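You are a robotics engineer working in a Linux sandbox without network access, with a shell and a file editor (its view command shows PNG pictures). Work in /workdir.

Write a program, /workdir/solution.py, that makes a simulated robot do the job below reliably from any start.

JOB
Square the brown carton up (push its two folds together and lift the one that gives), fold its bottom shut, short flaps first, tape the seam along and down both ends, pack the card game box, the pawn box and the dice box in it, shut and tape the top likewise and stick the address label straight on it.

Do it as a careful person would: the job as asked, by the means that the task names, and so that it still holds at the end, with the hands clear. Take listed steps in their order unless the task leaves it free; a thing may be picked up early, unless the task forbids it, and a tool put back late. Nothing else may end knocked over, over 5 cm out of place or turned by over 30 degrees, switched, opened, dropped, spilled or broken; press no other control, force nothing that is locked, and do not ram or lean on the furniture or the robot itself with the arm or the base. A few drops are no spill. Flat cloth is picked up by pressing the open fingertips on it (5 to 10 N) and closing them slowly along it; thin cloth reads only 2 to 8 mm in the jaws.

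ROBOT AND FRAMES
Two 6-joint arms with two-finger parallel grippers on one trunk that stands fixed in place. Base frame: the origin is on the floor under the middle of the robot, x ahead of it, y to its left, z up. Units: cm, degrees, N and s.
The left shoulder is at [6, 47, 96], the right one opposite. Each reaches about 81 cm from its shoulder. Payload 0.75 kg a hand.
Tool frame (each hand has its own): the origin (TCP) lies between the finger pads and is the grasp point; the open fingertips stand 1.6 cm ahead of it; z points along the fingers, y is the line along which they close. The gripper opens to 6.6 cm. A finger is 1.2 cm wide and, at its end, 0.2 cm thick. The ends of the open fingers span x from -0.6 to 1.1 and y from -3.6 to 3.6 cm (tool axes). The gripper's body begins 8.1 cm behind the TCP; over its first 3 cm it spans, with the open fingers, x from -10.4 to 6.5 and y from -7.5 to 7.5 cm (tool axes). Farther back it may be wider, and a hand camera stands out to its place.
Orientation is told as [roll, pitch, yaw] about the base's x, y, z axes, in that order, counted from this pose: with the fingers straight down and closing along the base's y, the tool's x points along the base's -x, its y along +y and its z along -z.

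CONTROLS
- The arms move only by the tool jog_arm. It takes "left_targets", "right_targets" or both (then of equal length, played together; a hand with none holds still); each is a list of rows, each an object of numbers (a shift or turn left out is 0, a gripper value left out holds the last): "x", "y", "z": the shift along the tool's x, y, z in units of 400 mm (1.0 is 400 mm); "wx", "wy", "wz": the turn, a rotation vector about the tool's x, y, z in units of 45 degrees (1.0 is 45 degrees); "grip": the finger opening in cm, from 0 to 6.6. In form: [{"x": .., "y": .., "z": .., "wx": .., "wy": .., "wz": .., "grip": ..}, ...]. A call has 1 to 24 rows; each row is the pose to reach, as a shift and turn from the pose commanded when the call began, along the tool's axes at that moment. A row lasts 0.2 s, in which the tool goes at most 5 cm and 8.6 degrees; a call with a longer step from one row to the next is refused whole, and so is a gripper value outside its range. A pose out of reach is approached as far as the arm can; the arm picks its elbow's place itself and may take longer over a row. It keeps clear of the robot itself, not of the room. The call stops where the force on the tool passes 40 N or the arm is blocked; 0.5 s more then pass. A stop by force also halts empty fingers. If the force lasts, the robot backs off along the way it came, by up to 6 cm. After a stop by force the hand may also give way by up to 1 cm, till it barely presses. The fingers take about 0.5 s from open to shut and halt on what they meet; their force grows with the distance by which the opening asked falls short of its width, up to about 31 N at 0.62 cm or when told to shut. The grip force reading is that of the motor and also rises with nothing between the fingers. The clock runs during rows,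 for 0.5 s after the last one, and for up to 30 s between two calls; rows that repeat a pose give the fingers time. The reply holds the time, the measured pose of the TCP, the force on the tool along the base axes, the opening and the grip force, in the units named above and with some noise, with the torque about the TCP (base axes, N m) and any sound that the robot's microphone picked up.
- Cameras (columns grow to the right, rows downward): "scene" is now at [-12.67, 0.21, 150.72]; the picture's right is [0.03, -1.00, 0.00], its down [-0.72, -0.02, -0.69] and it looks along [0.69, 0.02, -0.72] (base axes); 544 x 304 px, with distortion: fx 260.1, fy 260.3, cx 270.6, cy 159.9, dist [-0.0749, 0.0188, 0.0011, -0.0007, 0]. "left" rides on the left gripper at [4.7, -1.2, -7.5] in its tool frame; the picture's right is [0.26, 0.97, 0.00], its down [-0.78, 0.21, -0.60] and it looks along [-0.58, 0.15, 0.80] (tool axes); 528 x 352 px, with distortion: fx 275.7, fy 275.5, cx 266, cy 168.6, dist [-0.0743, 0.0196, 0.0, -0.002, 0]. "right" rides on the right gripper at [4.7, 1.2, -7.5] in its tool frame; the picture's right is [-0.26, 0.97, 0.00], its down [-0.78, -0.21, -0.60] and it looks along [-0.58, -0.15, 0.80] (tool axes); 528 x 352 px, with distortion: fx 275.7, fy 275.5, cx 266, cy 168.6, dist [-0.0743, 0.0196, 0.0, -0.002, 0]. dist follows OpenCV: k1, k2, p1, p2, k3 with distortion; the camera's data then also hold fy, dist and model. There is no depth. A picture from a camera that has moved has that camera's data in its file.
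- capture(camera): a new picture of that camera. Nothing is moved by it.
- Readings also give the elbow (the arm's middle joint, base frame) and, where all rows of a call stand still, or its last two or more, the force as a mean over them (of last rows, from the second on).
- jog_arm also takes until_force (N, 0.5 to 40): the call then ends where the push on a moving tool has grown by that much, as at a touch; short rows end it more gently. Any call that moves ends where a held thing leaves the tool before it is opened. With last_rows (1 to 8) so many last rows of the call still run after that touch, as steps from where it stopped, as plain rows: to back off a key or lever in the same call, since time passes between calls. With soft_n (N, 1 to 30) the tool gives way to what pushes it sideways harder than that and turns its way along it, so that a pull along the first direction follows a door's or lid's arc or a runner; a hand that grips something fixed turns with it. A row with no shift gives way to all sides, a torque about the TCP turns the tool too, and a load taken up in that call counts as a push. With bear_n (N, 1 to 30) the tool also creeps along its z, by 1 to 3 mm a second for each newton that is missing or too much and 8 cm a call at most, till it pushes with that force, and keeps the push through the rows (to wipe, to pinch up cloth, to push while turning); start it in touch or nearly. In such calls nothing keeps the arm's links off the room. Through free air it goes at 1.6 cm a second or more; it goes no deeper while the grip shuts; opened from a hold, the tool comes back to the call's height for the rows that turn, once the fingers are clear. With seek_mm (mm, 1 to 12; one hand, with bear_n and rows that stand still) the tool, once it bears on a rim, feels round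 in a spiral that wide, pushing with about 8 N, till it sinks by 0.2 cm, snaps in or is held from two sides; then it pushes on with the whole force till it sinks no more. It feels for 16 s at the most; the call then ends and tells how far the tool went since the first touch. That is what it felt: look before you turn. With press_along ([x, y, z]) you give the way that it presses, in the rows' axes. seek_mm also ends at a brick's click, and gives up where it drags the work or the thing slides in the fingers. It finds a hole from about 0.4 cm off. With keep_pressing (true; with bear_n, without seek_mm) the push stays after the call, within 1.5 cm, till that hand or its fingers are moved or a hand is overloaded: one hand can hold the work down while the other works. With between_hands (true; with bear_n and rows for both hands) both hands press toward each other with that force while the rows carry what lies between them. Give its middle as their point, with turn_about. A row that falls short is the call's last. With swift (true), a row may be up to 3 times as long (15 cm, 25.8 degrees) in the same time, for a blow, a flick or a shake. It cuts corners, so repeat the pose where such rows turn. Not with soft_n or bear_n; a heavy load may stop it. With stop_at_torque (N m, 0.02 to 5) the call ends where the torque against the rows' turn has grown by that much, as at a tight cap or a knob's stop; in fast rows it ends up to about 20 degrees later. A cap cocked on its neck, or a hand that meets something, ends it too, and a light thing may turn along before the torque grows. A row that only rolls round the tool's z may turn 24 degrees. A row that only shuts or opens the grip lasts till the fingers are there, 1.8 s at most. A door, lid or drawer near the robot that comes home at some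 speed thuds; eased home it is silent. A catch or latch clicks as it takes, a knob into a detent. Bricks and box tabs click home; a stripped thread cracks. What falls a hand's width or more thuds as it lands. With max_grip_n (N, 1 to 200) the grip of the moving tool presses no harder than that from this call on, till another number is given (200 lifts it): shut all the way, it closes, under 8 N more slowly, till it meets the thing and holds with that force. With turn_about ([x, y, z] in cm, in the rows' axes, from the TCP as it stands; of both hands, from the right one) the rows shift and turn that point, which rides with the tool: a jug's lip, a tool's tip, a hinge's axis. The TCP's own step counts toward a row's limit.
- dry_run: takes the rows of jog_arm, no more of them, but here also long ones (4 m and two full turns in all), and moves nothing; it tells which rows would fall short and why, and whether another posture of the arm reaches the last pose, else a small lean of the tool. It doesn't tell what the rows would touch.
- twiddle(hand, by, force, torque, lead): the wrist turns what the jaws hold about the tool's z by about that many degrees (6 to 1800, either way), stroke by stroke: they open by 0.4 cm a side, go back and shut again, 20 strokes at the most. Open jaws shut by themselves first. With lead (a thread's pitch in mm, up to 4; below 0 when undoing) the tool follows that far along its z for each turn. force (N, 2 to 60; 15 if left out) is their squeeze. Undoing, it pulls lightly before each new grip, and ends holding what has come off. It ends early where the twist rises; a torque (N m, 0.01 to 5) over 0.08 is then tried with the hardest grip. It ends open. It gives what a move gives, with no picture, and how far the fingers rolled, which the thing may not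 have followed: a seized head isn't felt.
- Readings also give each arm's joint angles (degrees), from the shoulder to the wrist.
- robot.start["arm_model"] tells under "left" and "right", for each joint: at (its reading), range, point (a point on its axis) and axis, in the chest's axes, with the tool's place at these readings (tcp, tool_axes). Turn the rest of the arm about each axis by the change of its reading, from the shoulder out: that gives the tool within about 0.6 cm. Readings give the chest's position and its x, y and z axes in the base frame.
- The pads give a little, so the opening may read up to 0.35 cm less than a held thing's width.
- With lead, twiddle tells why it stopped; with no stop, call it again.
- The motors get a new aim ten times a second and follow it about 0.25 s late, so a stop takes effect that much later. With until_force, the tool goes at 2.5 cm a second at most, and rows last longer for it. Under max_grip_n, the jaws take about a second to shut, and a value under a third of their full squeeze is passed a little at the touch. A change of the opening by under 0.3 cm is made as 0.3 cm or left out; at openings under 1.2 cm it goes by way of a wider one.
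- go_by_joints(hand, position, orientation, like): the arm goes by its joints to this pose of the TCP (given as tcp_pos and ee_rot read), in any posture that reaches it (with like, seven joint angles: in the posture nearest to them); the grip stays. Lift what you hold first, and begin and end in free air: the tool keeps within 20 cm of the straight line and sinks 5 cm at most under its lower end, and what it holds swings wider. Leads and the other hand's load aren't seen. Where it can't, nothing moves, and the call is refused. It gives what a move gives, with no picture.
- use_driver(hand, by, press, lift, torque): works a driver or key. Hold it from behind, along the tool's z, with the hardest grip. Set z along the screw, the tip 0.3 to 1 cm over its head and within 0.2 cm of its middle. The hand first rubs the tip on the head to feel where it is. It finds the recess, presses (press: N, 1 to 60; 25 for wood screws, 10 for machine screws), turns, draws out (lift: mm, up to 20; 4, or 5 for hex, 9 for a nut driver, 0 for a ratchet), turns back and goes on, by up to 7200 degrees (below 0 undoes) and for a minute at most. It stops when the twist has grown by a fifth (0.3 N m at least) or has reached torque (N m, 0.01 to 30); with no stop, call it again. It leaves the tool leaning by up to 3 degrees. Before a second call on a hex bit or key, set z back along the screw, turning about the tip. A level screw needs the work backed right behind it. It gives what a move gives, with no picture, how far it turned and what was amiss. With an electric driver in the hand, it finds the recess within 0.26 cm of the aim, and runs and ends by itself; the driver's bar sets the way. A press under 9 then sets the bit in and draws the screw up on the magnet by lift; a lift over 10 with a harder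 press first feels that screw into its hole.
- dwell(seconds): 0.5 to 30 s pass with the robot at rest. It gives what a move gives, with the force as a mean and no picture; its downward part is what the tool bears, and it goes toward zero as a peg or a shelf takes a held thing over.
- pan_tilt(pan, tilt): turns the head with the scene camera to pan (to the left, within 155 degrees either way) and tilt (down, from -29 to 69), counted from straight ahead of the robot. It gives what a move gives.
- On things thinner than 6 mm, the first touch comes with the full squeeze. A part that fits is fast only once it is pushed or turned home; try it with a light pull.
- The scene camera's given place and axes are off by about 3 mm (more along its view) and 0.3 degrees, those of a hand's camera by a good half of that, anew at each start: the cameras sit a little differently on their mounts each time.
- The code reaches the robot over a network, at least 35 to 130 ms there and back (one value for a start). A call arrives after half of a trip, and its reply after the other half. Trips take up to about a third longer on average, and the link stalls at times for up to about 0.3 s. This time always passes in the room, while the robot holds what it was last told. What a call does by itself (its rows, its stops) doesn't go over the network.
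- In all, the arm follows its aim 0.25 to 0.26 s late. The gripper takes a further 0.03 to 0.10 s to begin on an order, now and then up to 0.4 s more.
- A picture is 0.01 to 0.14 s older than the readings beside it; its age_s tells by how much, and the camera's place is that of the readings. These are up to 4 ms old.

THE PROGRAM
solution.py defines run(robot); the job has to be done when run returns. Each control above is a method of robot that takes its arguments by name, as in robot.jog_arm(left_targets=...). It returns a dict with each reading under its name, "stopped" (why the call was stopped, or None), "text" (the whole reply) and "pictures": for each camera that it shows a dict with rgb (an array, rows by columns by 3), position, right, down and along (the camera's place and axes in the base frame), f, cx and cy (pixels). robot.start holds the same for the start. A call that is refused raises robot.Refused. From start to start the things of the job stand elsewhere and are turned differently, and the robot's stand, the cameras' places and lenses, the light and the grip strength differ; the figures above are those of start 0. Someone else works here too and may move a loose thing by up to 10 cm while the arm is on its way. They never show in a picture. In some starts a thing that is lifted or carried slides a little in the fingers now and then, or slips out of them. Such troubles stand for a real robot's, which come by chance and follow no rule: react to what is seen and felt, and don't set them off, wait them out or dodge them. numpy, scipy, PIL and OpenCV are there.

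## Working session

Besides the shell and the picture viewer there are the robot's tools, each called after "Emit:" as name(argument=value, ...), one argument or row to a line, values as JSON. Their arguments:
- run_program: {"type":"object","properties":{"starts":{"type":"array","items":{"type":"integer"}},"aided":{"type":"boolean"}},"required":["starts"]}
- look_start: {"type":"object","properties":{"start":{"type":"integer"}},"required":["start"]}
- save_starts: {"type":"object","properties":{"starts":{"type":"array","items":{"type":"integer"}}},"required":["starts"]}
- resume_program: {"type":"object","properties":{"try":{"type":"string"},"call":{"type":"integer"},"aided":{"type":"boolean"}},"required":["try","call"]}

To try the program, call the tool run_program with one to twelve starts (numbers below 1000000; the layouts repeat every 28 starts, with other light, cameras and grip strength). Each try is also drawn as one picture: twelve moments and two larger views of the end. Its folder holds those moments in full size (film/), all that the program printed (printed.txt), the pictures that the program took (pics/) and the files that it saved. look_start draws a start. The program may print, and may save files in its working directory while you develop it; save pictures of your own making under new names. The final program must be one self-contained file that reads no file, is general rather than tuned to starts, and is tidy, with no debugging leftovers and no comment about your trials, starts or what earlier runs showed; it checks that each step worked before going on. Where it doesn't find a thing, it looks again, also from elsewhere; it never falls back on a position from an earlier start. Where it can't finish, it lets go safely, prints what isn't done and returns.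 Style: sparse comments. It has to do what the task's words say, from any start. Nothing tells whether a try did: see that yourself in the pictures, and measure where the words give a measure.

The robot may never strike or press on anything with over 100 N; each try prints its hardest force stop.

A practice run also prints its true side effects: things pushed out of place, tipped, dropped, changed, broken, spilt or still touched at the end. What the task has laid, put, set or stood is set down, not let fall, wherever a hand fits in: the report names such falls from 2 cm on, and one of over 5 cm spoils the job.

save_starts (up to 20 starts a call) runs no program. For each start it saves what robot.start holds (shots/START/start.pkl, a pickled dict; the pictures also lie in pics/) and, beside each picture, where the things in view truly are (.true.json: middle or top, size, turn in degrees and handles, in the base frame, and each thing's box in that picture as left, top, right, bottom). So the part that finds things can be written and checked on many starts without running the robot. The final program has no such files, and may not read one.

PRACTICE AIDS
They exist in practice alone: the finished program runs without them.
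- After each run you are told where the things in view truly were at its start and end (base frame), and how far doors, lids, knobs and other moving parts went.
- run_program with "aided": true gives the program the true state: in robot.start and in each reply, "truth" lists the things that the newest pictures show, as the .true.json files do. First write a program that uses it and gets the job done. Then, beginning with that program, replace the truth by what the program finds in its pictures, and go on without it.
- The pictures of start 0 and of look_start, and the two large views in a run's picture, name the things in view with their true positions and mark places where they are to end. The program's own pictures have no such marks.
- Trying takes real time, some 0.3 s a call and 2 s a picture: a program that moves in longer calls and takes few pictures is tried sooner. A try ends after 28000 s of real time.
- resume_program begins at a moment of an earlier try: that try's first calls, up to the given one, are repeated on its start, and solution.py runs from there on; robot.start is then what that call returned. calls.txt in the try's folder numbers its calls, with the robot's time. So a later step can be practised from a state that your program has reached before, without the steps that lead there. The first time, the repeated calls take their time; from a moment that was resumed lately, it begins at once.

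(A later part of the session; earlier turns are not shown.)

```bash
cd /workdir; for s in 1 2 5 6; do ./lg 065_start$s | cut -c1-190; done
```

```text
runs/065_start1
[18] see tape gun q0.90 err [0.1 -0.1] 0 
[18] see label q0.97 err [-0 0.2] 1 
[18] see card game box q0.97 err [-0.2 0.1] 1 
[18] see pawn box q0.91 err [-0.3 0.1] 0 
[18] see dice box q0.99 err [-0.3 0.2] 0 
[19] see [46.5 -21.8 76.8] yaw 75.8 z [0.97 -0.25 0] th 3.4 [0 0 0 0] q0.99 
[19] shift 6 lean (0, 15)
[22] see [46.3 -21.9 77] yaw 74.9 z [0.97 -0.26 0] th 4.7 [0 0 0 0] q0.99 err [-0.6 -0] -0.8 th+3 [0 0 0 0]
[25] l tip [48.9 -2.4 76.5] miss [-0.9 0.3 0.6 -0.1 -0.4 0.3] F [-1.7 19.9 1.7] w 0.0
[25] r tip [40.1 -36.2 78.5] miss [0.5 0.2 -0.3 -0.1 0.1 -0.2] F [-3.5 -15.2 -4.1] w 6.6
[26] C [47.1 -21.9 77.4] yaw 75.8 z [0.97 -0.25 0] th 7.8 [0 0 0 0]
[27] l tip [48.9 -2.5 76.6] miss [-0.8 0.4 0.5 -0.1 -0.5 0.3] F [1.4 14.7 -1.8] w 0.0
[27] r tip [40.4 -35.9 80.6] miss [0.4 -0.2 -0.6 0.1 -0 -0.1] F [-4.2 -15.2 -2.5] w 6.6
[28] C [47.2 -21.8 78.4] yaw 76.1 z [0.97 -0.24 0] th 15.4 [0 0 0 0]
[42] see [47 -20.1 84.3] yaw 77.3 z [0.98 -0.22 0] th 87.8 [0 0 0 0] q0.97 err [-0.3 0.2] 0.4 th-1 [0 0 0 -0]
[44] see [47.2 -19.9 84.3] yaw 79.1 z [0.98 -0.19 0] th 86.2 [0 0 0 0] q0.96 err [-0 0.4] 2.1 th-3 [0 0 0 -0]
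[46] r tip [36.8 -17.8 92.3] miss [-0.1 0.2 -0.1 0.1 -0.1 -0.2] F [-1.1 -2.4 1.4] w 0.25
[53] scores [np.float64(4961.0), np.float64(4028.0)]
[53] see [42.4 -13.7 89] yaw -59.9 th 94.3 [0 0 0 0] q0.85 err [-0.6 0.2] 0.4 th+3 [-1 0 -0 -0]
[56] steepest 61 73
[57] see [42.4 -13.8 89] yaw -59.7 th 94.2 [0 0 0 0] q0.81 err [-0.6 0.1] 0.6 th+3 [-1 0 -0 -0]
[61] C [43.1 -13.8 89.1] yaw -59.9 th 92.1 [20 21 0 0]
[63] see [42.3 -13.7 89] yaw -57.9 th 92.6 [35 35 0 0] q0.70 err [-0.5 0] 2.6 th+2 [-4 -5 -0 -0]
[72] see [42.5 -13.5 89] yaw -57.7 th 92.4 [66 63 0 0] q0.83 err [-0.3 0] 2.3 th+2 [-1 -5 -0 -0]
[74] see [42.5 -13.5 89] yaw -58.0 th 92.4 [66 63 0 0] q0.84 err [-0.3 0.1] 2.0 th+2 [-1 -5 -0 -0]
[76] STOPPED jog_arm stopped in row 2 (right hand): the held thing left the tool; the commanded pose is now the measured one
[77] crease 1.98 3.6
[82] see [42.3 -13.5 89] yaw -57.7 th 92.4 [94 63 0 0] q0.86 err [-0.3 -0] 1.7 th+1 [-2 -5 -0 -0]
[84] see [42.2 -13.4 89] yaw -58.1 th 92.4 [94 63 0 0] q0.79 err [-0.4 0] 1.4 th+1 [-2 -5 -0 -0]
[86] STOPPED jog_arm stopped in row 1 (right hand): the held thing left the tool; the commanded pose is now the measured one
[87] crease 1.83 3.5
[92] see [42.4 -13.2 89] yaw -58.6 th 92.4 [94 94 0 0] q0.86 err [-0.1 -0] 1.3 th+0 [-2 -3 -0 -0]
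[94] see [42.3 -13.2 89] yaw -58.6 th 92.4 [94 94 0 0] q0.83 err [-0.3 0.1] 1.4 th+0 [-2 -3 -0 -0]
[96] r tip [35.3 -17.5 99.2] miss [-0.2 0.3 -0 -0.1 0 -0.3] F [-1.6 -1.4 0.6] w 0.25
[102] see [42.7 -17.3 89] yaw -29.8 th 92.4 [94 94 0 0] q0.88 err [-0.1 -0] 0.6 th+0 [-2 -3 -0 0]
[106] see [42.7 -17.3 89] yaw -29.8 th 92.4 [94 94 0 0] q0.87 err [-0.1 -0] 0.7 th+0 [-2 -3 -0 0]
[111] see [43.1 -17.5 89] yaw -31.3 th 92.4 [94 94 36 36] q0.81 err [-0.2 -0] 0.6 th+0 [-2 -2 1 2]
[115] C [42.8 -17.5 89] yaw -31.6 th 87.7 [96 96 90 90]
[117] l tip [37.4 -15.4 95.1] miss [0.4 -0.1 -1.1 -1.2 -0.2 0.5] F [0.8 -2.9 12.2] w 6.57
[119] see [42.9 -17.7 89] yaw -30.5 th 90.1 [94 94 69 90] q0.74 err [-0.2 0] 1.1 th+2 [-2 -3 -21 -0]
[119] TRUTH USED [43.1 -17.7 89] yaw -31.6 th 87.8 [96 97 90 90]
[120] gun (0, 0)
[123] see tape gun q0.90 err [0.1 -0] 0 
[123] gun (0, 0)
[127] r tip [35.7 -54.1 76.9] miss [0.4 0.4 -0.1 -0.3 0.2 -0.2] F [0.9 0.1 0.8] w 2.2
[134] G [-0.1 0 0.2] 2.17
[148] SOUND heard: snap
[163] far 2/2 f4.5 sk4 sl0.0 y-1.0
[179] top 7/7 f4.5 sk0 sl0.5 y-1.0
[189] near 2/2 f5.8 sk0 sl-0.5 y-1.0
[192] SOUND heard: snap
[193] PRINT the left hand cannot reach [46 -11 97]; trying again
[193] at seal move drive plan
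[214] see [43.3 -17.8 89] yaw -30.7 th 89.2 [96 97 90 90] q0.83 err [-0.2 0] 0.8 th+1 [0 0 -0 -0]
[215] PRINT the left arm has no posture for the work at [41 -13 104]; trying again
[215] at seal fold_long_flaps reach
[220] see [43.4 -17.8 89] yaw -30.7 th 89.0 [96 97 63 90] q0.87 err [-0.2 0] 0.8 th+1 [0 0 -27 -0]
[220] TRUTH USED [43.6 -17.9 89] yaw -31.5 th 87.8 [96 97 90 90]
[221] PRINT the left arm has no posture for the work at [41 -13 104]; trying again
[221] at seal fold_long_flaps reach
[226] see [43.4 -17.8 89] yaw -30.7 th 89.1 [96 97 63 90] q0.85 err [-0.2 0] 0.8 th+1 [0 0 -27 -0]
[226] TRUTH USED [43.6 -17.9 89] yaw -31.5 th 87.8 [96 97 90 90]
[227] Traceback (most recent call last):
@run @experiment @work @close_end @insist @seal @fold_long_flaps @reach <run_path>.Failed: the left arm has no posture for the work at [41 -13 104]
[227] real time 659.85
runs/065_start2
[18] see tape gun q0.90 err [-0.3 0.1] 0 (old)
[18] see label q0.90 err [-0 -0] 0 
[18] see card game box q0.98 err [0 -0.1] 0 
[18] see pawn box q0.96 err [0.2 0] -1 
[18] see dice box q0.92 err [-0 -0.1] -1 
[19] see [51 -5.1 76.6] yaw 104.6 z [0.97 0.25 0] th 2.3 [0 0 0 0] q0.99 
[19] shift 16.8 lean (0, 0)
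[22] see [50.8 -4.9 76.7] yaw 104.9 z [0.97 0.26 0] th 2.8 [0 0 0 0] q0.99 err [-0.3 -0.1] -0.0 th+1 [0 0 0 0]
[25] l tip [43.7 13.2 76.2] miss [-0.3 0.1 0.8 0.2 -0.2 0] F [-7 16.2 0.6] w 0.0
[25] r tip [52.1 -20.4 78.5] miss [1 0.7 -0.1 -0.4 0.5 -0.2] F [3.3 -12.1 -3.7] w 6.6
[26] C [51.6 -4.5 77.6] yaw 104.1 z [0.97 0.24 -0] th 2.0 [0 0 0 0]
[27] l tip [43.7 13.3 76.2] miss [-0.2 0.1 0.5 0.1 -0.2 -0.1] F [-4.4 12.9 -1.3] w 0.0
[27] r tip [52.2 -19.9 80.7] miss [1.3 0.3 -0.3 -0.2 0.6 0.1] F [3.9 -13.3 -2.1] w 6.6
[28] C [51.6 -4.2 78.6] yaw 104.4 z [0.97 0.25 -0] th 16.5 [0 0 0 0]
[42] see [53.4 -13.2 84.3] yaw 106.4 z [0.96 0.28 0] th 92.4 [0 0 0 0] q0.95 
[44] see [53.6 -13.2 84.3] yaw 106.2 z [0.96 0.28 0] th 92.7 [0 0 0 0] q0.93 err [-0.2 -0.2] 0.5 th+1 [0 0 0 0]
[46] r tip [43 -15.6 92.5] miss [-0.2 0.1 0.1 -0.1 0 -0] F [-2.2 -1.2 1.6] w 0.24
[53] scores [np.float64(4718.0), -inf]
[53] see [45.2 -14.5 89] yaw -60.1 th 92.5 [0 0 0 0] q0.75 err [-0 -0.3] -0.1 th+1 [0 0 -0 -0]
[53] PRINT the right arm has no posture for the work at [52 -27 105]; trying again
[53] at fold_short_flaps reach
[58] see [45.2 -14.5 89] yaw -60.1 th 92.5 [0 0 0 0] q0.75 err [-0 -0.3] -0.1 th+1 [0 0 -0 -0]
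[58] PRINT the right arm has no posture for the work at [52 -27 105]; trying again
[58] at fold_short_flaps reach
[63] see [45.2 -14.5 89] yaw -60.1 th 92.5 [0 0 0 0] q0.74 err [-0 -0.3] -0.1 th+1 [0 0 -0 -0]
[63] PRINT the right arm has no posture for the work at [52 -27 105]; trying again
[63] at fold_short_flaps reach
[68] see [45.2 -14.5 89] yaw -60.2 th 92.4 [0 0 0 0] q0.74 err [-0 -0.3] -0.2 th+1 [0 0 -0 -0]
[68] Traceback (most recent call last):
@run @experiment @work @close_end @insist @fold_short_flaps @reach <run_path>.Failed: the right arm has no posture for the work at [52 -27 105]
[68] real time 212.71
runs/065_start5
[18] see tape gun q0.93 err [0.1 0.3] 0 
[18] see label q0.97 err [0.1 0] -1 
[18] see card game box q0.95 err [0 0] 1 
[18] see pawn box q0.94 err [0.2 -0] 2 
[18] see dice box q0.95 err [-0.2 -0] -1 
[19] see [48.4 -18.7 76.8] yaw 89.1 z [1 -0.02 0] th 3.7 [0 0 0 0] q0.99 
[19] shift 6.25 lean (30, 30)
[22] see [48.2 -18.8 76.9] yaw 88.5 z [1 -0.03 0] th 4.6 [0 0 0 0] q0.91 err [-0.4 -0.1] -0.7 th+3 [0 0 0 0]
[25] l tip [45.8 0.7 76.2] miss [-0.2 0.2 -0.6 -0.3 -0.4 -0] F [-1.3 19.2 1.3] w 0.0
[25] r tip [45.7 -34.3 78.7] miss [0.8 -0.1 -0.8 0 0.1 -0] F [-0.3 -14.7 -2.8] w 6.61
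[26] C [49.1 -18.8 77.4] yaw 88.6 z [1 -0.02 -0] th 8.1 [0 0 0 0]
[27] l tip [45.8 0.6 76.2] miss [-0.5 0.3 -0.8 -0.3 -0.5 -0.1] F [1.5 11.9 -2.8] w 0.0
[27] r tip [45.9 -34 80.8] miss [0.8 -0.3 -1 0.2 -0.1 0.2] F [-0.7 -15.8 -0.9] w 6.61
[28] C [49.2 -18.7 78.5] yaw 88.8 z [1 -0.02 -0] th 16.1 [0 0 0 0]
[42] see [49 -16.5 84.3] yaw 93.2 z [1 0.06 0] th 91.2 [0 0 0 0] q0.98 err [0 -0.1] -0.0 th-1 [0 0 -0 -0]
[44] see [49 -16.5 84.3] yaw 93.3 z [1 0.06 0] th 91.6 [0 0 0 0] q0.94 err [0 -0.1] 0.2 th-0 [0 0 -0 -0]
[46] r tip [38.4 -16.7 92.4] miss [-0.6 -0 -0.1 -0.1 0 -0.1] F [-2.2 -2.6 3.9] w 0.26
[53] scores [np.float64(6763.0), np.float64(5467.0)]
[53] see [42.9 -14.6 89] yaw -60.0 th 92.9 [0 0 0 0] q0.98 err [-0.4 -0] 0.7 th+2 [-2 0 -1 -0]
[56] steepest 58 73
[57] see [42.8 -14.6 89] yaw -59.9 th 93.5 [0 0 0 0] q0.96 err [-0.4 -0.1] 0.7 th+3 [-2 0 -1 -0]
[61] C [43.1 -14.5 89] yaw -60.7 th 90.8 [17 18 1 0]
[63] see [42.7 -14.6 89] yaw -57.9 th 91.6 [35 35 0 0] q0.87 err [-0.3 -0.2] 2.5 th+1 [-1 -0 -1 -0]
[73] see [42.9 -14.4 89] yaw -58.5 th 91.8 [66 63 0 0] q0.98 err [-0.1 -0.2] 1.6 th+2 [-1 -4 -1 -0]
[75] see [42.9 -14.4 89] yaw -58.6 th 91.8 [66 63 0 0] q0.98 err [-0.1 -0.2] 1.5 th+2 [-1 -4 -1 -0]
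[77] STOPPED jog_arm stopped in row 2 (right hand): the held thing left the tool; the commanded pose is now the measured one
[78] crease 1.88 3.8
[83] see [42.6 -14.4 89] yaw -57.6 th 92.4 [94 63 0 0] q0.98 err [-0.1 -0.2] 1.6 th+2 [-2 -4 -1 -0]
[85] see [42.6 -14.5 89] yaw -57.4 th 92.4 [94 63 0 0] q0.94 err [-0.2 -0.2] 1.9 th+2 [-2 -4 -1 -0]
[88] crease 1.86 1.8
[92] see [42.8 -14.7 89] yaw -57.7 th 92.4 [94 94 0 0] q0.98 err [-0.1 -0.3] 1.4 th+1 [-2 -4 -1 -0]
[94] see [42.9 -14.7 89] yaw -57.2 th 92.4 [94 94 0 0] q0.97 err [-0.1 -0.2] 1.9 th+1 [-2 -4 -1 -0]
[96] r tip [35.8 -19 99.4] miss [-0.2 -0 0.2 -0.1 0.1 -0.1] F [-0.4 -0.2 2.7] w 0.23
[102] see [42.8 -17.5 89] yaw -29.8 th 92.4 [94 94 0 0] q0.98 err [0.1 -0.2] 0.5 th+1 [-2 -4 -1 -0]
[103] PRINT the left arm has no posture for the work at [46 -8 106]; trying again
[103] at seal fold_long_flaps reach
[108] see [42.8 -17.5 89] yaw -29.7 th 92.4 [94 94 0 0] q0.98 err [0.1 -0.2] 0.5 th+1 [-2 -4 -1 -0]
[109] PRINT the left arm has no posture for the work at [46 -8 106]; trying again
[109] at seal fold_long_flaps reach
[114] see [42.8 -17.5 89] yaw -29.7 th 92.4 [94 94 0 0] q0.97 err [0.1 -0.2] 0.5 th+1 [-2 -4 -1 -0]
[115] PRINT the left arm has no posture for the work at [46 -8 106]; trying again
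[115] at seal fold_long_flaps reach
[120] see [42.8 -17.5 89] yaw -29.7 th 92.4 [94 94 0 0] q0.97 err [0.1 -0.2] 0.5 th+1 [-2 -4 -1 -0]
[121] Traceback (most recent call last):
@run @experiment @work @close_end @insist @seal @fold_long_flaps @reach <run_path>.Failed: the left arm has no posture for the work at [46 -8 106]
[121] real time 358.16
runs/065_start6
[18] see tape gun q0.91 err [0.1 0.5] 0 
[18] see label q0.99 err [-0.1 -0] 0 
[18] see card game box q0.97 err [-0 -0] 1 
[18] see pawn box q0.88 err [0 0] -3 
[18] see dice box q0.95 err [-0.1 -0.2] 0 
[19] see [45.4 -11.5 76.8] yaw 96.5 z [0.99 0.11 0] th 3.9 [0 0 0 0] q0.99 
[19] shift 13.46 lean (0, 0)
[22] see [45.3 -11.3 76.8] yaw 96.9 z [0.99 0.12 0] th 3.8 [0 0 0 0] q0.99 err [-0.3 0.1] 0.2 th+2 [0 0 0 0]
[25] l tip [40.5 7.6 76.3] miss [-0.3 0.1 0.5 -0.2 -0.3 0.1] F [-4.9 18.5 1.6] w 0.0
[25] r tip [44.5 -26.8 78.5] miss [0.8 0.3 -0.6 -0.2 0.4 -0.2] F [1.9 -14.4 -3.7] w 6.61
[26] C [46.2 -11 77.6] yaw 95.2 z [1 0.09 -0] th 2.0 [0 -0 0 0]
[27] l tip [40.6 7.5 76.5] miss [-0.5 0 0.1 -0.1 -0.4 0.2] F [-4 16 -1.8] w 0.0
[27] r tip [44.7 -26.6 80.7] miss [1 0.2 -0.7 0 0.3 0.1] F [1.2 -14.1 -1.3] w 6.6
[28] C [46.3 -10.9 78.8] yaw 95.4 z [1 0.09 -0] th 17.5 [0 -0 0 0]
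[42] see [46.4 -16.6 84.3] yaw 96.5 z [0.99 0.11 0] th 91.9 [0 0 0 0] q0.98 err [-0 0.1] 0.3 th+1 [0 0 0 -0]
[44] see [46.4 -16.7 84.3] yaw 96.6 z [0.99 0.11 0] th 92.2 [0 0 0 0] q0.97 err [-0 0.1] 0.5 th+1 [0 0 0 -0]
[46] r tip [35.9 -17.2 92.5] miss [-0.6 0.2 0.3 0 0.1 -0] F [-1.1 -1.8 1.7] w 0.24
[53] scores [np.float64(6269.0), np.float64(5154.0)]
[53] see [42.8 -14.2 89] yaw -60.0 th 92.9 [0 0 0 0] q0.96 err [-0.3 0.1] 0.7 th+2 [0 0 -1 0]
[56] steepest 58 73
[57] see [42.8 -14.2 89] yaw -60.0 th 92.9 [0 0 0 0] q0.95 err [-0.3 0.1] 0.7 th+2 [0 0 -1 0]
[61] C [42.5 -13.1 89] yaw -60.6 th 90.8 [13 27 1 -0]
[63] see [42.5 -13.2 89] yaw -60.5 th 92.4 [35 35 0 0] q0.74 err [0.1 -0.1] 0.3 th+2 [10 -7 -1 0]
[72] see [42.6 -13.4 89] yaw -59.2 th 92.4 [69 63 0 0] q0.95 err [-0.1 -0.1] 1.7 th+2 [3 -2 -1 -0]
[74] see [42.6 -13.4 89] yaw -58.2 th 92.4 [69 63 0 0] q0.95 err [-0.1 -0.1] 2.7 th+2 [3 -2 -1 -0]
[76] STOPPED jog_arm stopped in row 1 (right hand): the held thing left the tool; the commanded pose is now the measured one
[77] crease 1.84 2.8
[82] see [42.5 -13.3 89] yaw -59.2 th 92.4 [94 63 0 0] q0.94 err [-0.1 -0.1] 1.7 th+1 [-3 -2 -1 -0]
[84] see [42.4 -13.2 89] yaw -59.0 th 92.4 [94 63 0 0] q0.90 err [-0.1 -0.1] 2.0 th+1 [-3 -2 -1 -0]
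[86] STOPPED jog_arm stopped in row 2 (right hand): the held thing left the tool; the commanded pose is now the measured one
[87] crease 1.96 3.5
[92] see [42.3 -12.9 89] yaw -60.5 th 92.4 [94 94 0 0] q0.94 err [-0 -0.1] 1.2 th+0 [-3 -3 -1 -0]
[94] see [42.4 -12.9 89] yaw -59.9 th 92.4 [94 94 0 0] q0.92 err [-0 -0.1] 1.8 th+0 [-3 -3 -1 -0]
[96] r tip [35 -16.9 99.2] miss [-0.1 0.1 0.4 -0.2 0.1 -0.2] F [2.1 1.5 3] w 0.24
[102] see [42.7 -17.3 89] yaw -28.6 th 90.7 [94 94 0 0] q0.91 err [-0.2 -0.3] 1.5 th-2 [-3 -3 -1 1]
[106] see [42.7 -17.1 89] yaw -29.2 th 92.4 [94 94 0 0] q0.88 err [-0.1 -0.1] 1.0 th+0 [-3 -3 -1 1]
[111] see [43 -17.2 89] yaw -28.8 th 92.4 [94 94 36 36] q0.86 err [0 -0] 1.2 th+0 [-3 -3 0 3]
[115] C [42.7 -17.2 89] yaw -22.9 th 87.7 [97 97 90 90]
[117] l tip [36.9 -15.3 94.9] miss [0.8 0.1 -1.3 -1.5 -0.2 0.4] F [-3.5 3.2 11.1] w 6.55
[119] see [42.8 -17.3 89] yaw -23.6 th 89.9 [94 94 69 90] q0.72 err [-0 -0.2] -0.8 th+2 [-3 -3 -21 -0]
[119] TRUTH USED [42.8 -17.1 89] yaw -22.8 th 87.8 [97 97 90 90]
[120] gun (0, 0)
[122] see tape gun q0.90 err [0.2 0.6] 1 
[122] gun (0, 0)
[127] r tip [47.2 -45.5 76.9] miss [0 0.1 -0.6 -0.1 -0 -0.2] F [1 -0.1 1.3] w 2.2
[134] G [-0.1 -0.3 0.1] 2.17
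[147] SOUND heard: snap
[166] far 2/2 f4.5 sk4 sl0.0 y-1.0
[182] top 7/7 f4.5 sk0 sl0.3 y-1.0
[192] near 2/2 f5.8 sk0 sl-0.8 y-1.0
[195] SOUND heard: snap
[199] G [0.2 -0.4 -0.6] 2.18
[210] see [43.2 -17.2 89] yaw -23.3 th 89.5 [97 97 90 90] q0.89 err [-0.1 -0.1] -0.2 th+2 [0 0 -0 -0]
[222] see [43.2 -17.2 89] yaw -23.3 th 89.5 [97 97 90 90] q0.91 err [-0.1 -0.1] -0.1 th+2 [0 0 -0 -0]
[227] C [42.9 -16.8 92] yaw 158.3 th 88.0 [97 97 90 90]
[227] closed in 0.14
[229] C [41.1 -17.2 97.6] yaw -49.5 z [-0.69 -0.17 0.71] th 88.0 [96 96 90 90]
[229] closed in 0.09
[231] C [41 -17.5 93.4] yaw -97.9 z [0.84 0.19 0.51] th 92.0 [-0 0 1 -0]
[231] closed in 0.09
[233] C [43.2 -17.1 82.9] yaw -116.9 z [-0.03 0.04 1] th 91.9 [-0 0 0 -0]
[233] closed in 0.1
[243] scores [np.float64(4717.0), np.float64(4557.0)]
[243] see [43.2 -17 81.2] yaw -114.3 th 91.7 [0 0 0 0] q0.92 err [0.1 0.1] 2.2 th-0 [0 -0 0 0]
[245] see [43.2 -17 81.2] yaw -114.4 th 91.6 [0 0 0 0] q0.76 err [0.1 0.1] 2.1 th-0 [0 -0 0 0]
[247] r tip [35.8 -13.5 91.5] miss [-0.4 -0.1 -0.2 -0 0.1 -0.1] F [0.8 1.4 4.7] w 0.24
[253] see [42.9 -24 81.2] yaw -90.2 th 92.4 [0 0 0 0] q0.96 err [0.1 0] 0.2 th+0 [0 -0 0 0]
[254] card game box relay left [34 3 75.9] 25.0 [0 0 -0] [-0 0 1.9]
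[256] see card game box q0.95 err [-0.1 -0.1] 0 
[262] l tip [32.7 16.1 76.1] miss [0.2 0.3 -0.6 -0.2 0.1 -0.1] F [-0.1 -1.3 2.4] w 5.57
[266] l tip [33.8 2.9 76.1] miss [-0.1 0.1 0.3 -0.2 -0.1 -0.1] F [0 -0.4 3.1] w 5.57
[271] see card game box q0.85 err [0 0.1] 1 
[277] r tip [34 3.4 76.2] miss [-0.1 -0.2 0.1 -0.1 0.1 -0.1] F [-2.9 -5.4 3.7] w 5.56
[283] see [42.9 -24 81.2] yaw -90.3 th 92.4 [0 0 0 0] q0.91 err [0.1 0] 0.0 th+0 [0 -0 0 0]
[287] r tip [44.3 -23.9 83.4] miss [0.2 -0.3 0.1 -0.1 -0.1 -0.2] F [1.8 0.5 1.5] w 5.56
[289] r tip [42.7 -23.9 77.4] miss [0.2 -0.4 0.1 -0.2 -0.1 0] F [1 0.6 0.3] w 5.56
[295] contents 15 0 878
[295] card game box [-0.5 5 1.9] 0
[297] see [43.1 -24.2 81.2] yaw -90.1 th 92.4 [0 0 0 0] q0.95 err [0.1 0] -0.2 th+0 [0 -0 0 1]
[297] PRINT the card game box is not in the carton; trying again
[297] at pack
[302] see [43 -24.1 81.2] yaw -89.9 th 92.4 [0 0 0 0] q0.95 err [-0 0.1] -0.0 th+0 [0 -0 0 1]
[304] contents 8 0 801
[306] see card game box NONE q0.32
[307] see card game box NONE q0.32
[308] see card game box NONE q0.32
[310] see card game box NONE q0.00
[312] see card game box NONE q0.05
[315] see card game box NONE q0.00
[317] see card game box q0.91 err [0.6 -0.2] 0 
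[317] PRINT the card game box cannot be brought within reach; trying again
[317] at pack relay
[322] see [43 -24.1 81.2] yaw -89.7 th 92.4 [0 0 0 0] q0.95 err [0 0.1] 0.1 th+0 [0 -0 0 1]
[324] see [43.1 -24.2 81.2] yaw -90.0 th 92.4 [0 0 0 0] q0.87 err [0.1 0] -0.3 th+0 [0 -0 0 1]
[326] r tip [34.8 -24.1 91.6] miss [0 -0 0.4 -0 0 -0.1] F [0.3 0 1.6] w 0.23
[332] see [38.5 -26.2 81.2] yaw -91.4 th 92.4 [0 0 0 0] q0.82 err [-0 0.1] -0.6 th+0 [0 -0 0 -0]
[333] see card game box NONE q0.42
[334] see card game box NONE q0.42
[335] see card game box NONE q0.42
[337] see card game box NONE q0.00
[339] see card game box NONE q0.00
[342] see card game box q0.72 err [0.6 0.3] 0 
[342] PRINT the card game box cannot be brought within reach; trying again
[342] at pack relay
[347] see [38.5 -26.2 81.2] yaw -91.4 th 92.4 [0 0 0 0] q0.82 err [-0 0.1] -0.6 th+0 [0 -0 0 -0]
[348] see card game box NONE q0.43
[349] see card game box NONE q0.42
[350] see card game box NONE q0.44
[352] see card game box NONE q0.00
[354] see card game box NONE q0.00
[357] PRINT the card game box cannot be brought within reach; trying again
[357] at pack relay
[362] see [38.5 -26.2 81.2] yaw -91.4 th 92.4 [0 0 0 0] q0.82 err [-0 0.1] -0.6 th+0 [0 -0 0 -0]
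[363] see card game box NONE q0.42
[364] see card game box NONE q0.44
[365] see card game box NONE q0.44
[367] see card game box NONE q0.00
[369] see card game box NONE q0.00
[372] PRINT the card game box cannot be brought within reach; trying again
[372] at pack relay
[377] see [38.5 -26.2 81.2] yaw -91.4 th 92.4 [0 0 0 0] q0.81 err [-0.1 0.1] -0.6 th+0 [0 -0 0 -0]
[378] see card game box NONE q0.42
[379] see card game box NONE q0.42
[380] see card game box NONE q0.43
[382] see card game box NONE q0.00
[384] see card game box NONE q0.00
[387] Traceback (most recent call last):
@run @experiment @work @insist @pack @relay <run_path>.Failed: the card game box cannot be brought within reach
[387] real time 968.9
```

```bash
cd /workdir && grep -h '\] ~\|SOUND' runs/065_start6/log.txt | sed 's/  */ /g' | head -64; echo; grep -h '\] ~\|SOUND' runs/065_start1/log.txt | sed 's/  */ /g' | head -26; cat see mont.py | head -40
```

```text
[136] ~ [14.8 -0.3 -4.8] e95 f0.0 sk0 sl0.0 y0.0+0.0 w2.17 
[137] ~ [13.1 -0.5 -5.1] e95 f0.0 sk0 sl0.0 y0.0+0.0 w2.17 
[139] ~ [12.5 0.2 -4.6] e95 f3.0 sk0 sl0.0 y0.0+0.0 w2.17 
[140] ~ [12.2 0.2 -4.6] e95 f4.5 sk0 sl0.0 y0.0-0.1 w2.18 rip
[141] ~ [12.2 0.2 -2.4] e95 f4.5 sk1 sl0.0 y0.0-0.3 w2.2 
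[142] ~ [12.1 0.1 -2.3] e95 f5.3 sk2 sl0.0 y0.0-0.4 w2.24 
[143] ~ [12. 0. -2.2] e95 f6.1 sk4 sl0.0 y0.0-0.5 w2.32 
[144] ~ [12.4 -0.2 -2.3] e95 f6.9 sk6 sl0.0 y0.0-0.5 w2.32 
[145] ~ [12.5 -0.2 -2.3] e95 f7.7 sk6 sl0.0 y0.0-0.4 w2.33 
[146] ~ [13.4 -0.2 -2.5] e95 f0.0 sk0 sl0.0 y0.0+0.0 w2.18 
[147] SOUND heard: snap
[147] ~ [13.7 0.7 -4.3] e95 f0.0 sk0 sl0.0 y0.8+0.0 w2.18 snap
[148] ~ [13.3 0.8 -4.7] e95 f0.0 sk0 sl0.0 y0.8+0.0 w2.18 
[151] ~ [12.2 0.9 -4.4] e95 f3.0 sk0 sl0.0 y0.8+0.0 w2.18 
[152] ~ [12.2 0.8 -4.3] e95 f4.5 sk1 sl0.0 y0.8-0.0 w2.18 
[153] ~ [12.3 0.8 -2.4] e95 f4.5 sk2 sl0.0 y0.8-0.1 w2.21 
[154] ~ [12.1 0.8 -2.4] e95 f5.3 sk3 sl0.0 y0.8-0.1 w2.26 
[155] ~ [11.9 1. -2.2] e95 f6.1 sk4 sl0.0 y0.8-0.1 w2.32 
[156] ~ [12.6 0.7 -2.2] e95 f6.9 sk6 sl0.0 y0.8-0.2 w2.32 
[157] ~ [12.5 0.7 -2.2] e95 f7.7 sk7 sl0.0 y0.8-0.2 w2.34 
[158] ~ [13.5 0.6 -2.5] e95 f0.0 sk0 sl0.0 y0.8+0.0 w2.18 
[159] ~ [13.7 -1. -4.7] e95 f0.0 sk0 sl0.0 y-0.8+0.0 w2.17 
[160] ~ [13.3 -1. -4.7] e95 f0.0 sk0 sl0.0 y-0.8+0.0 w2.17 
[163] ~ [12.3 -0.5 -4.3] e95 f3.0 sk0 sl0.0 y-0.8+0.0 w2.17 
[164] ~ [12.3 -0.5 -4.2] e95 f4.5 sk1 sl0.0 y-0.8-0.2 w2.18 rip
[165] ~ [12.2 -0.7 -2.3] e95 f4.5 sk2 sl0.0 y-0.8-0.3 w2.22 rip
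[166] ~ [12.4 -1. -1.5] e95 f4.5 sk3 sl0.0 y-1.0-0.4 w2.24 
[167] ~ [13.9 -0.9 -1.5] e95 f0.0 sk0 sl0.0 y-1.0+0.0 w2.18 
[168] ~ [13.8 -0.9 3. ] e90 f0.0 sk0 sl0.0 y-1.0+0.0 w2.17 
[169] ~ [ 8.5 -0.8 2.8] e79 f0.0 sk0 sl0.0 y-1.0+0.0 w2.17 
[170] ~ [ 8.6 -0.8 2.1] e79 f0.0 sk0 sl0.0 y-1.0+0.0 w2.17 
[172] ~ [ 8.5 -0.9 1.8] e79 f3.0 sk0 sl0.0 y-1.0+0.0 w2.17 
[173] ~ [ 8.3 -1.2 1.5] e79 f4.5 sk0 sl0.3 y-1.0-0.1 w2.17 rip
[174] ~ [ 5.9 -1.3 1.5] e77 f4.5 sk0 sl0.3 y-1.0+0.1 w2.17 rip
[175] ~ [ 3. -1.1 1.4] e75 f4.5 sk0 sl0.3 y-1.0+0.3 w2.17 rip
[178] ~ [ 0. -0.9 1.5] e73 f4.5 sk0 sl0.2 y-1.0+0.3 w2.17 rip
[179] ~ [-2.7 -1. 1.5] e71 f4.5 sk0 sl0.2 y-1.0+0.3 w2.17 rip
[180] ~ [-5.6 -1. 1.5] e69 f4.5 sk0 sl0.2 y-1.0+0.3 w2.17 rip
[181] ~ [-8.4 -0.9 1.5] e67 f4.5 sk0 sl0.2 y-1.0+0.3 w2.17 rip
[182] ~ [-9.6 -1. 1.5] e66 f4.5 sk0 sl0.3 y-1.0+0.2 w2.17 rip
[183] ~ [-10.1 -1.1 2.5] e66 f0.0 sk0 sl0.3 y-1.0+0.0 w2.17 
[184] ~ [-14.3 -1. 2.6] e26 f0.0 sk0 sl0.3 y-1.0+0.0 w2.17 
[185] ~ [-13.9 -1.3 -1.5] e24 f0.0 sk0 sl0.3 y-1.0+0.0 w2.17 
[186] ~ [-13.3 -1.2 -1.6] e24 f0.0 sk0 sl0.3 y-1.0+0.0 w2.17 
[188] ~ [-12.1 -1.2 -0.8] e24 f3.0 sk0 sl0.3 y-1.0+0.0 w2.17 
[189] ~ [-12.3 -1.1 -0.7] e24 f4.5 sk0 sl-0.2 y-1.0+0.1 w2.18 rip
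[190] ~ [-12.5 -1. -2.9] e24 f4.5 sk0 sl-0.5 y-1.0+0.2 w2.18 
[191] ~ [-12.5 -1. -3. ] e24 f5.3 sk0 sl-0.6 y-1.0+0.1 w2.18 rip
[192] ~ [-12.5 -1. -3.5] e24 f5.8 sk0 sl-0.7 y-1.0+0.1 w2.18 
[193] ~ [-14. -1.1 -4. ] e24 f0.0 sk0 sl-0.8 y-1.0+0.0 w2.18 
[194] ~ [-16.7 -1. -2.2] e26 f0.0 sk0 sl-0.8 y-1.0+0.0 w2.18 
[195] SOUND heard: snap
[195] ~ [-18.4 -1. 3.8] e45 f0.0 sk0 sl-0.8 y-1.0+0.0 w2.18 snap

[136] ~ [14.8 -0.2 -5. ] e95 f0.0 sk0 sl0.0 y0.0+0.0 w2.17 
[137] ~ [13.1 -0.3 -5.2] e95 f0.0 sk0 sl0.0 y0.0+0.0 w2.17 
[140] ~ [12.5 -0.1 -4.5] e95 f3.0 sk0 sl0.0 y0.0+0.0 w2.17 
[141] ~ [12.2 0.1 -4.2] e95 f4.5 sk0 sl0.0 y0.0+0.1 w2.2 rip
[142] ~ [12.1 0.2 -2.2] e95 f4.5 sk2 sl0.0 y0.0-0.0 w2.2 
[143] ~ [11.9 0.1 -2.1] e95 f5.3 sk3 sl0.0 y0.0-0.2 w2.26 
[144] ~ [12. 0.2 -2.1] e95 f6.1 sk5 sl0.0 y0.0-0.2 w2.33 
[145] ~ [12.6 -0. -2.1] e95 f6.9 sk7 sl0.0 y0.0-0.4 w2.33 
[146] ~ [12.5 -0. -2.1] e95 f7.7 sk7 sl0.0 y0.0-0.3 w2.33 
[147] ~ [13.3 -0. -2.5] e95 f0.0 sk0 sl0.0 y0.0+0.0 w2.17 
[148] SOUND heard: snap
[148] ~ [13.6 0.9 -4.4] e95 f0.0 sk0 sl0.0 y0.8+0.0 w2.17 snap
[149] ~ [13.2 0.9 -4.5] e95 f0.0 sk0 sl0.0 y0.8+0.0 w2.17 
[150] ~ [12.2 1. -4.3] e95 f3.0 sk0 sl0.0 y0.8+0.0 w2.17 
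[151] ~ [12.1 1. -4.2] e95 f4.5 sk1 sl0.0 y0.8-0.1 w2.2 
[152] ~ [12. 0.8 -2.2] e95 f4.5 sk3 sl0.0 y0.8-0.3 w2.26 
[153] ~ [12. 0.8 -2.2] e95 f5.3 sk4 sl0.0 y0.8-0.3 w2.29 
[154] ~ [12.4 0.8 -2.1] e95 f6.1 sk6 sl0.0 y0.8-0.3 w2.33 
[155] ~ [12.5 0.9 -2.2] e95 f6.9 sk7 sl0.0 y0.8-0.3 w2.33 
[156] ~ [12.3 1. -2. ] e95 f7.7 sk7 sl0.0 y0.8-0.4 w2.39 
[157] ~ [13.4 0.9 -2.4] e95 f0.0 sk0 sl0.0 y0.8+0.0 w2.17 
[158] ~ [13.6 -0.7 -4.5] e95 f0.0 sk0 sl0.0 y-0.8+0.0 w2.17 
[159] ~ [13.1 -0.7 -4.4] e95 f0.0 sk0 sl0.0 y-0.8+0.0 w2.17 
[160] ~ [12.3 -0.6 -4.3] e95 f3.0 sk0 sl0.0 y-0.8+0.0 w2.17 
[161] ~ [12.1 -0.8 -4.1] e95 f4.5 sk1 sl0.0 y-0.8-0.1 w2.2 rip
[162] ~ [12.3 -0.6 -2.2] e95 f4.5 sk2 sl0.0 y-0.8-0.1 w2.23 rip
#!/bin/bash
# see [cols scale]: montage of the last run's pictures
cd /workdir; D=$(ls -d runs/* | tail -1); python3 mont.py tmp/m.png ${1:-3} ${2:-1} $(ls $D/pics/*.png | grep -v '/000_' | tail -${3:-12})
#!/usr/bin/env python3
"""mont.py out.png cols scale files...   (hand pictures are turned by 180 degrees)"""
import sys,cv2,numpy as np,os
out,cols,sc=sys.argv[1],int(sys.argv[2]),float(sys.argv[3])
ims=[]
for f in sys.argv[4:]:
    crop=None
    if ':' in f: f,c=f.split(':'); crop=list(map(int,c.split(',')))
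    im=cv2.imread(f)
    b=os.path.basename(f)
    if ('left' in b or 'right' in b) and '/pics/' in f: im=im[::-1,::-1]
    if crop: im=im[crop[1]:crop[3],crop[0]:crop[2]]
    im=cv2.resize(im,None,fx=sc,fy=sc,interpolation=cv2.INTER_CUBIC if sc>1 else cv2.INTER_AREA)
    cv2.putText(im,b[:-4],(3,14),0,0.5,(0,255,255),1)
    ims.append(im)
H=max(i.shape[0] for i in ims);W=max(i.shape[1] for i in ims)
rows=(len(ims)+cols-1)//cols
o=np.zeros((rows*H,cols*W,3),np.uint8)
for k,i in enumerate(ims): o[k//cols*H:k//cols*H+i.shape[0],k%cols*W:k%cols*W+i.shape[1]]=i
cv2.imwrite(out,o)
```

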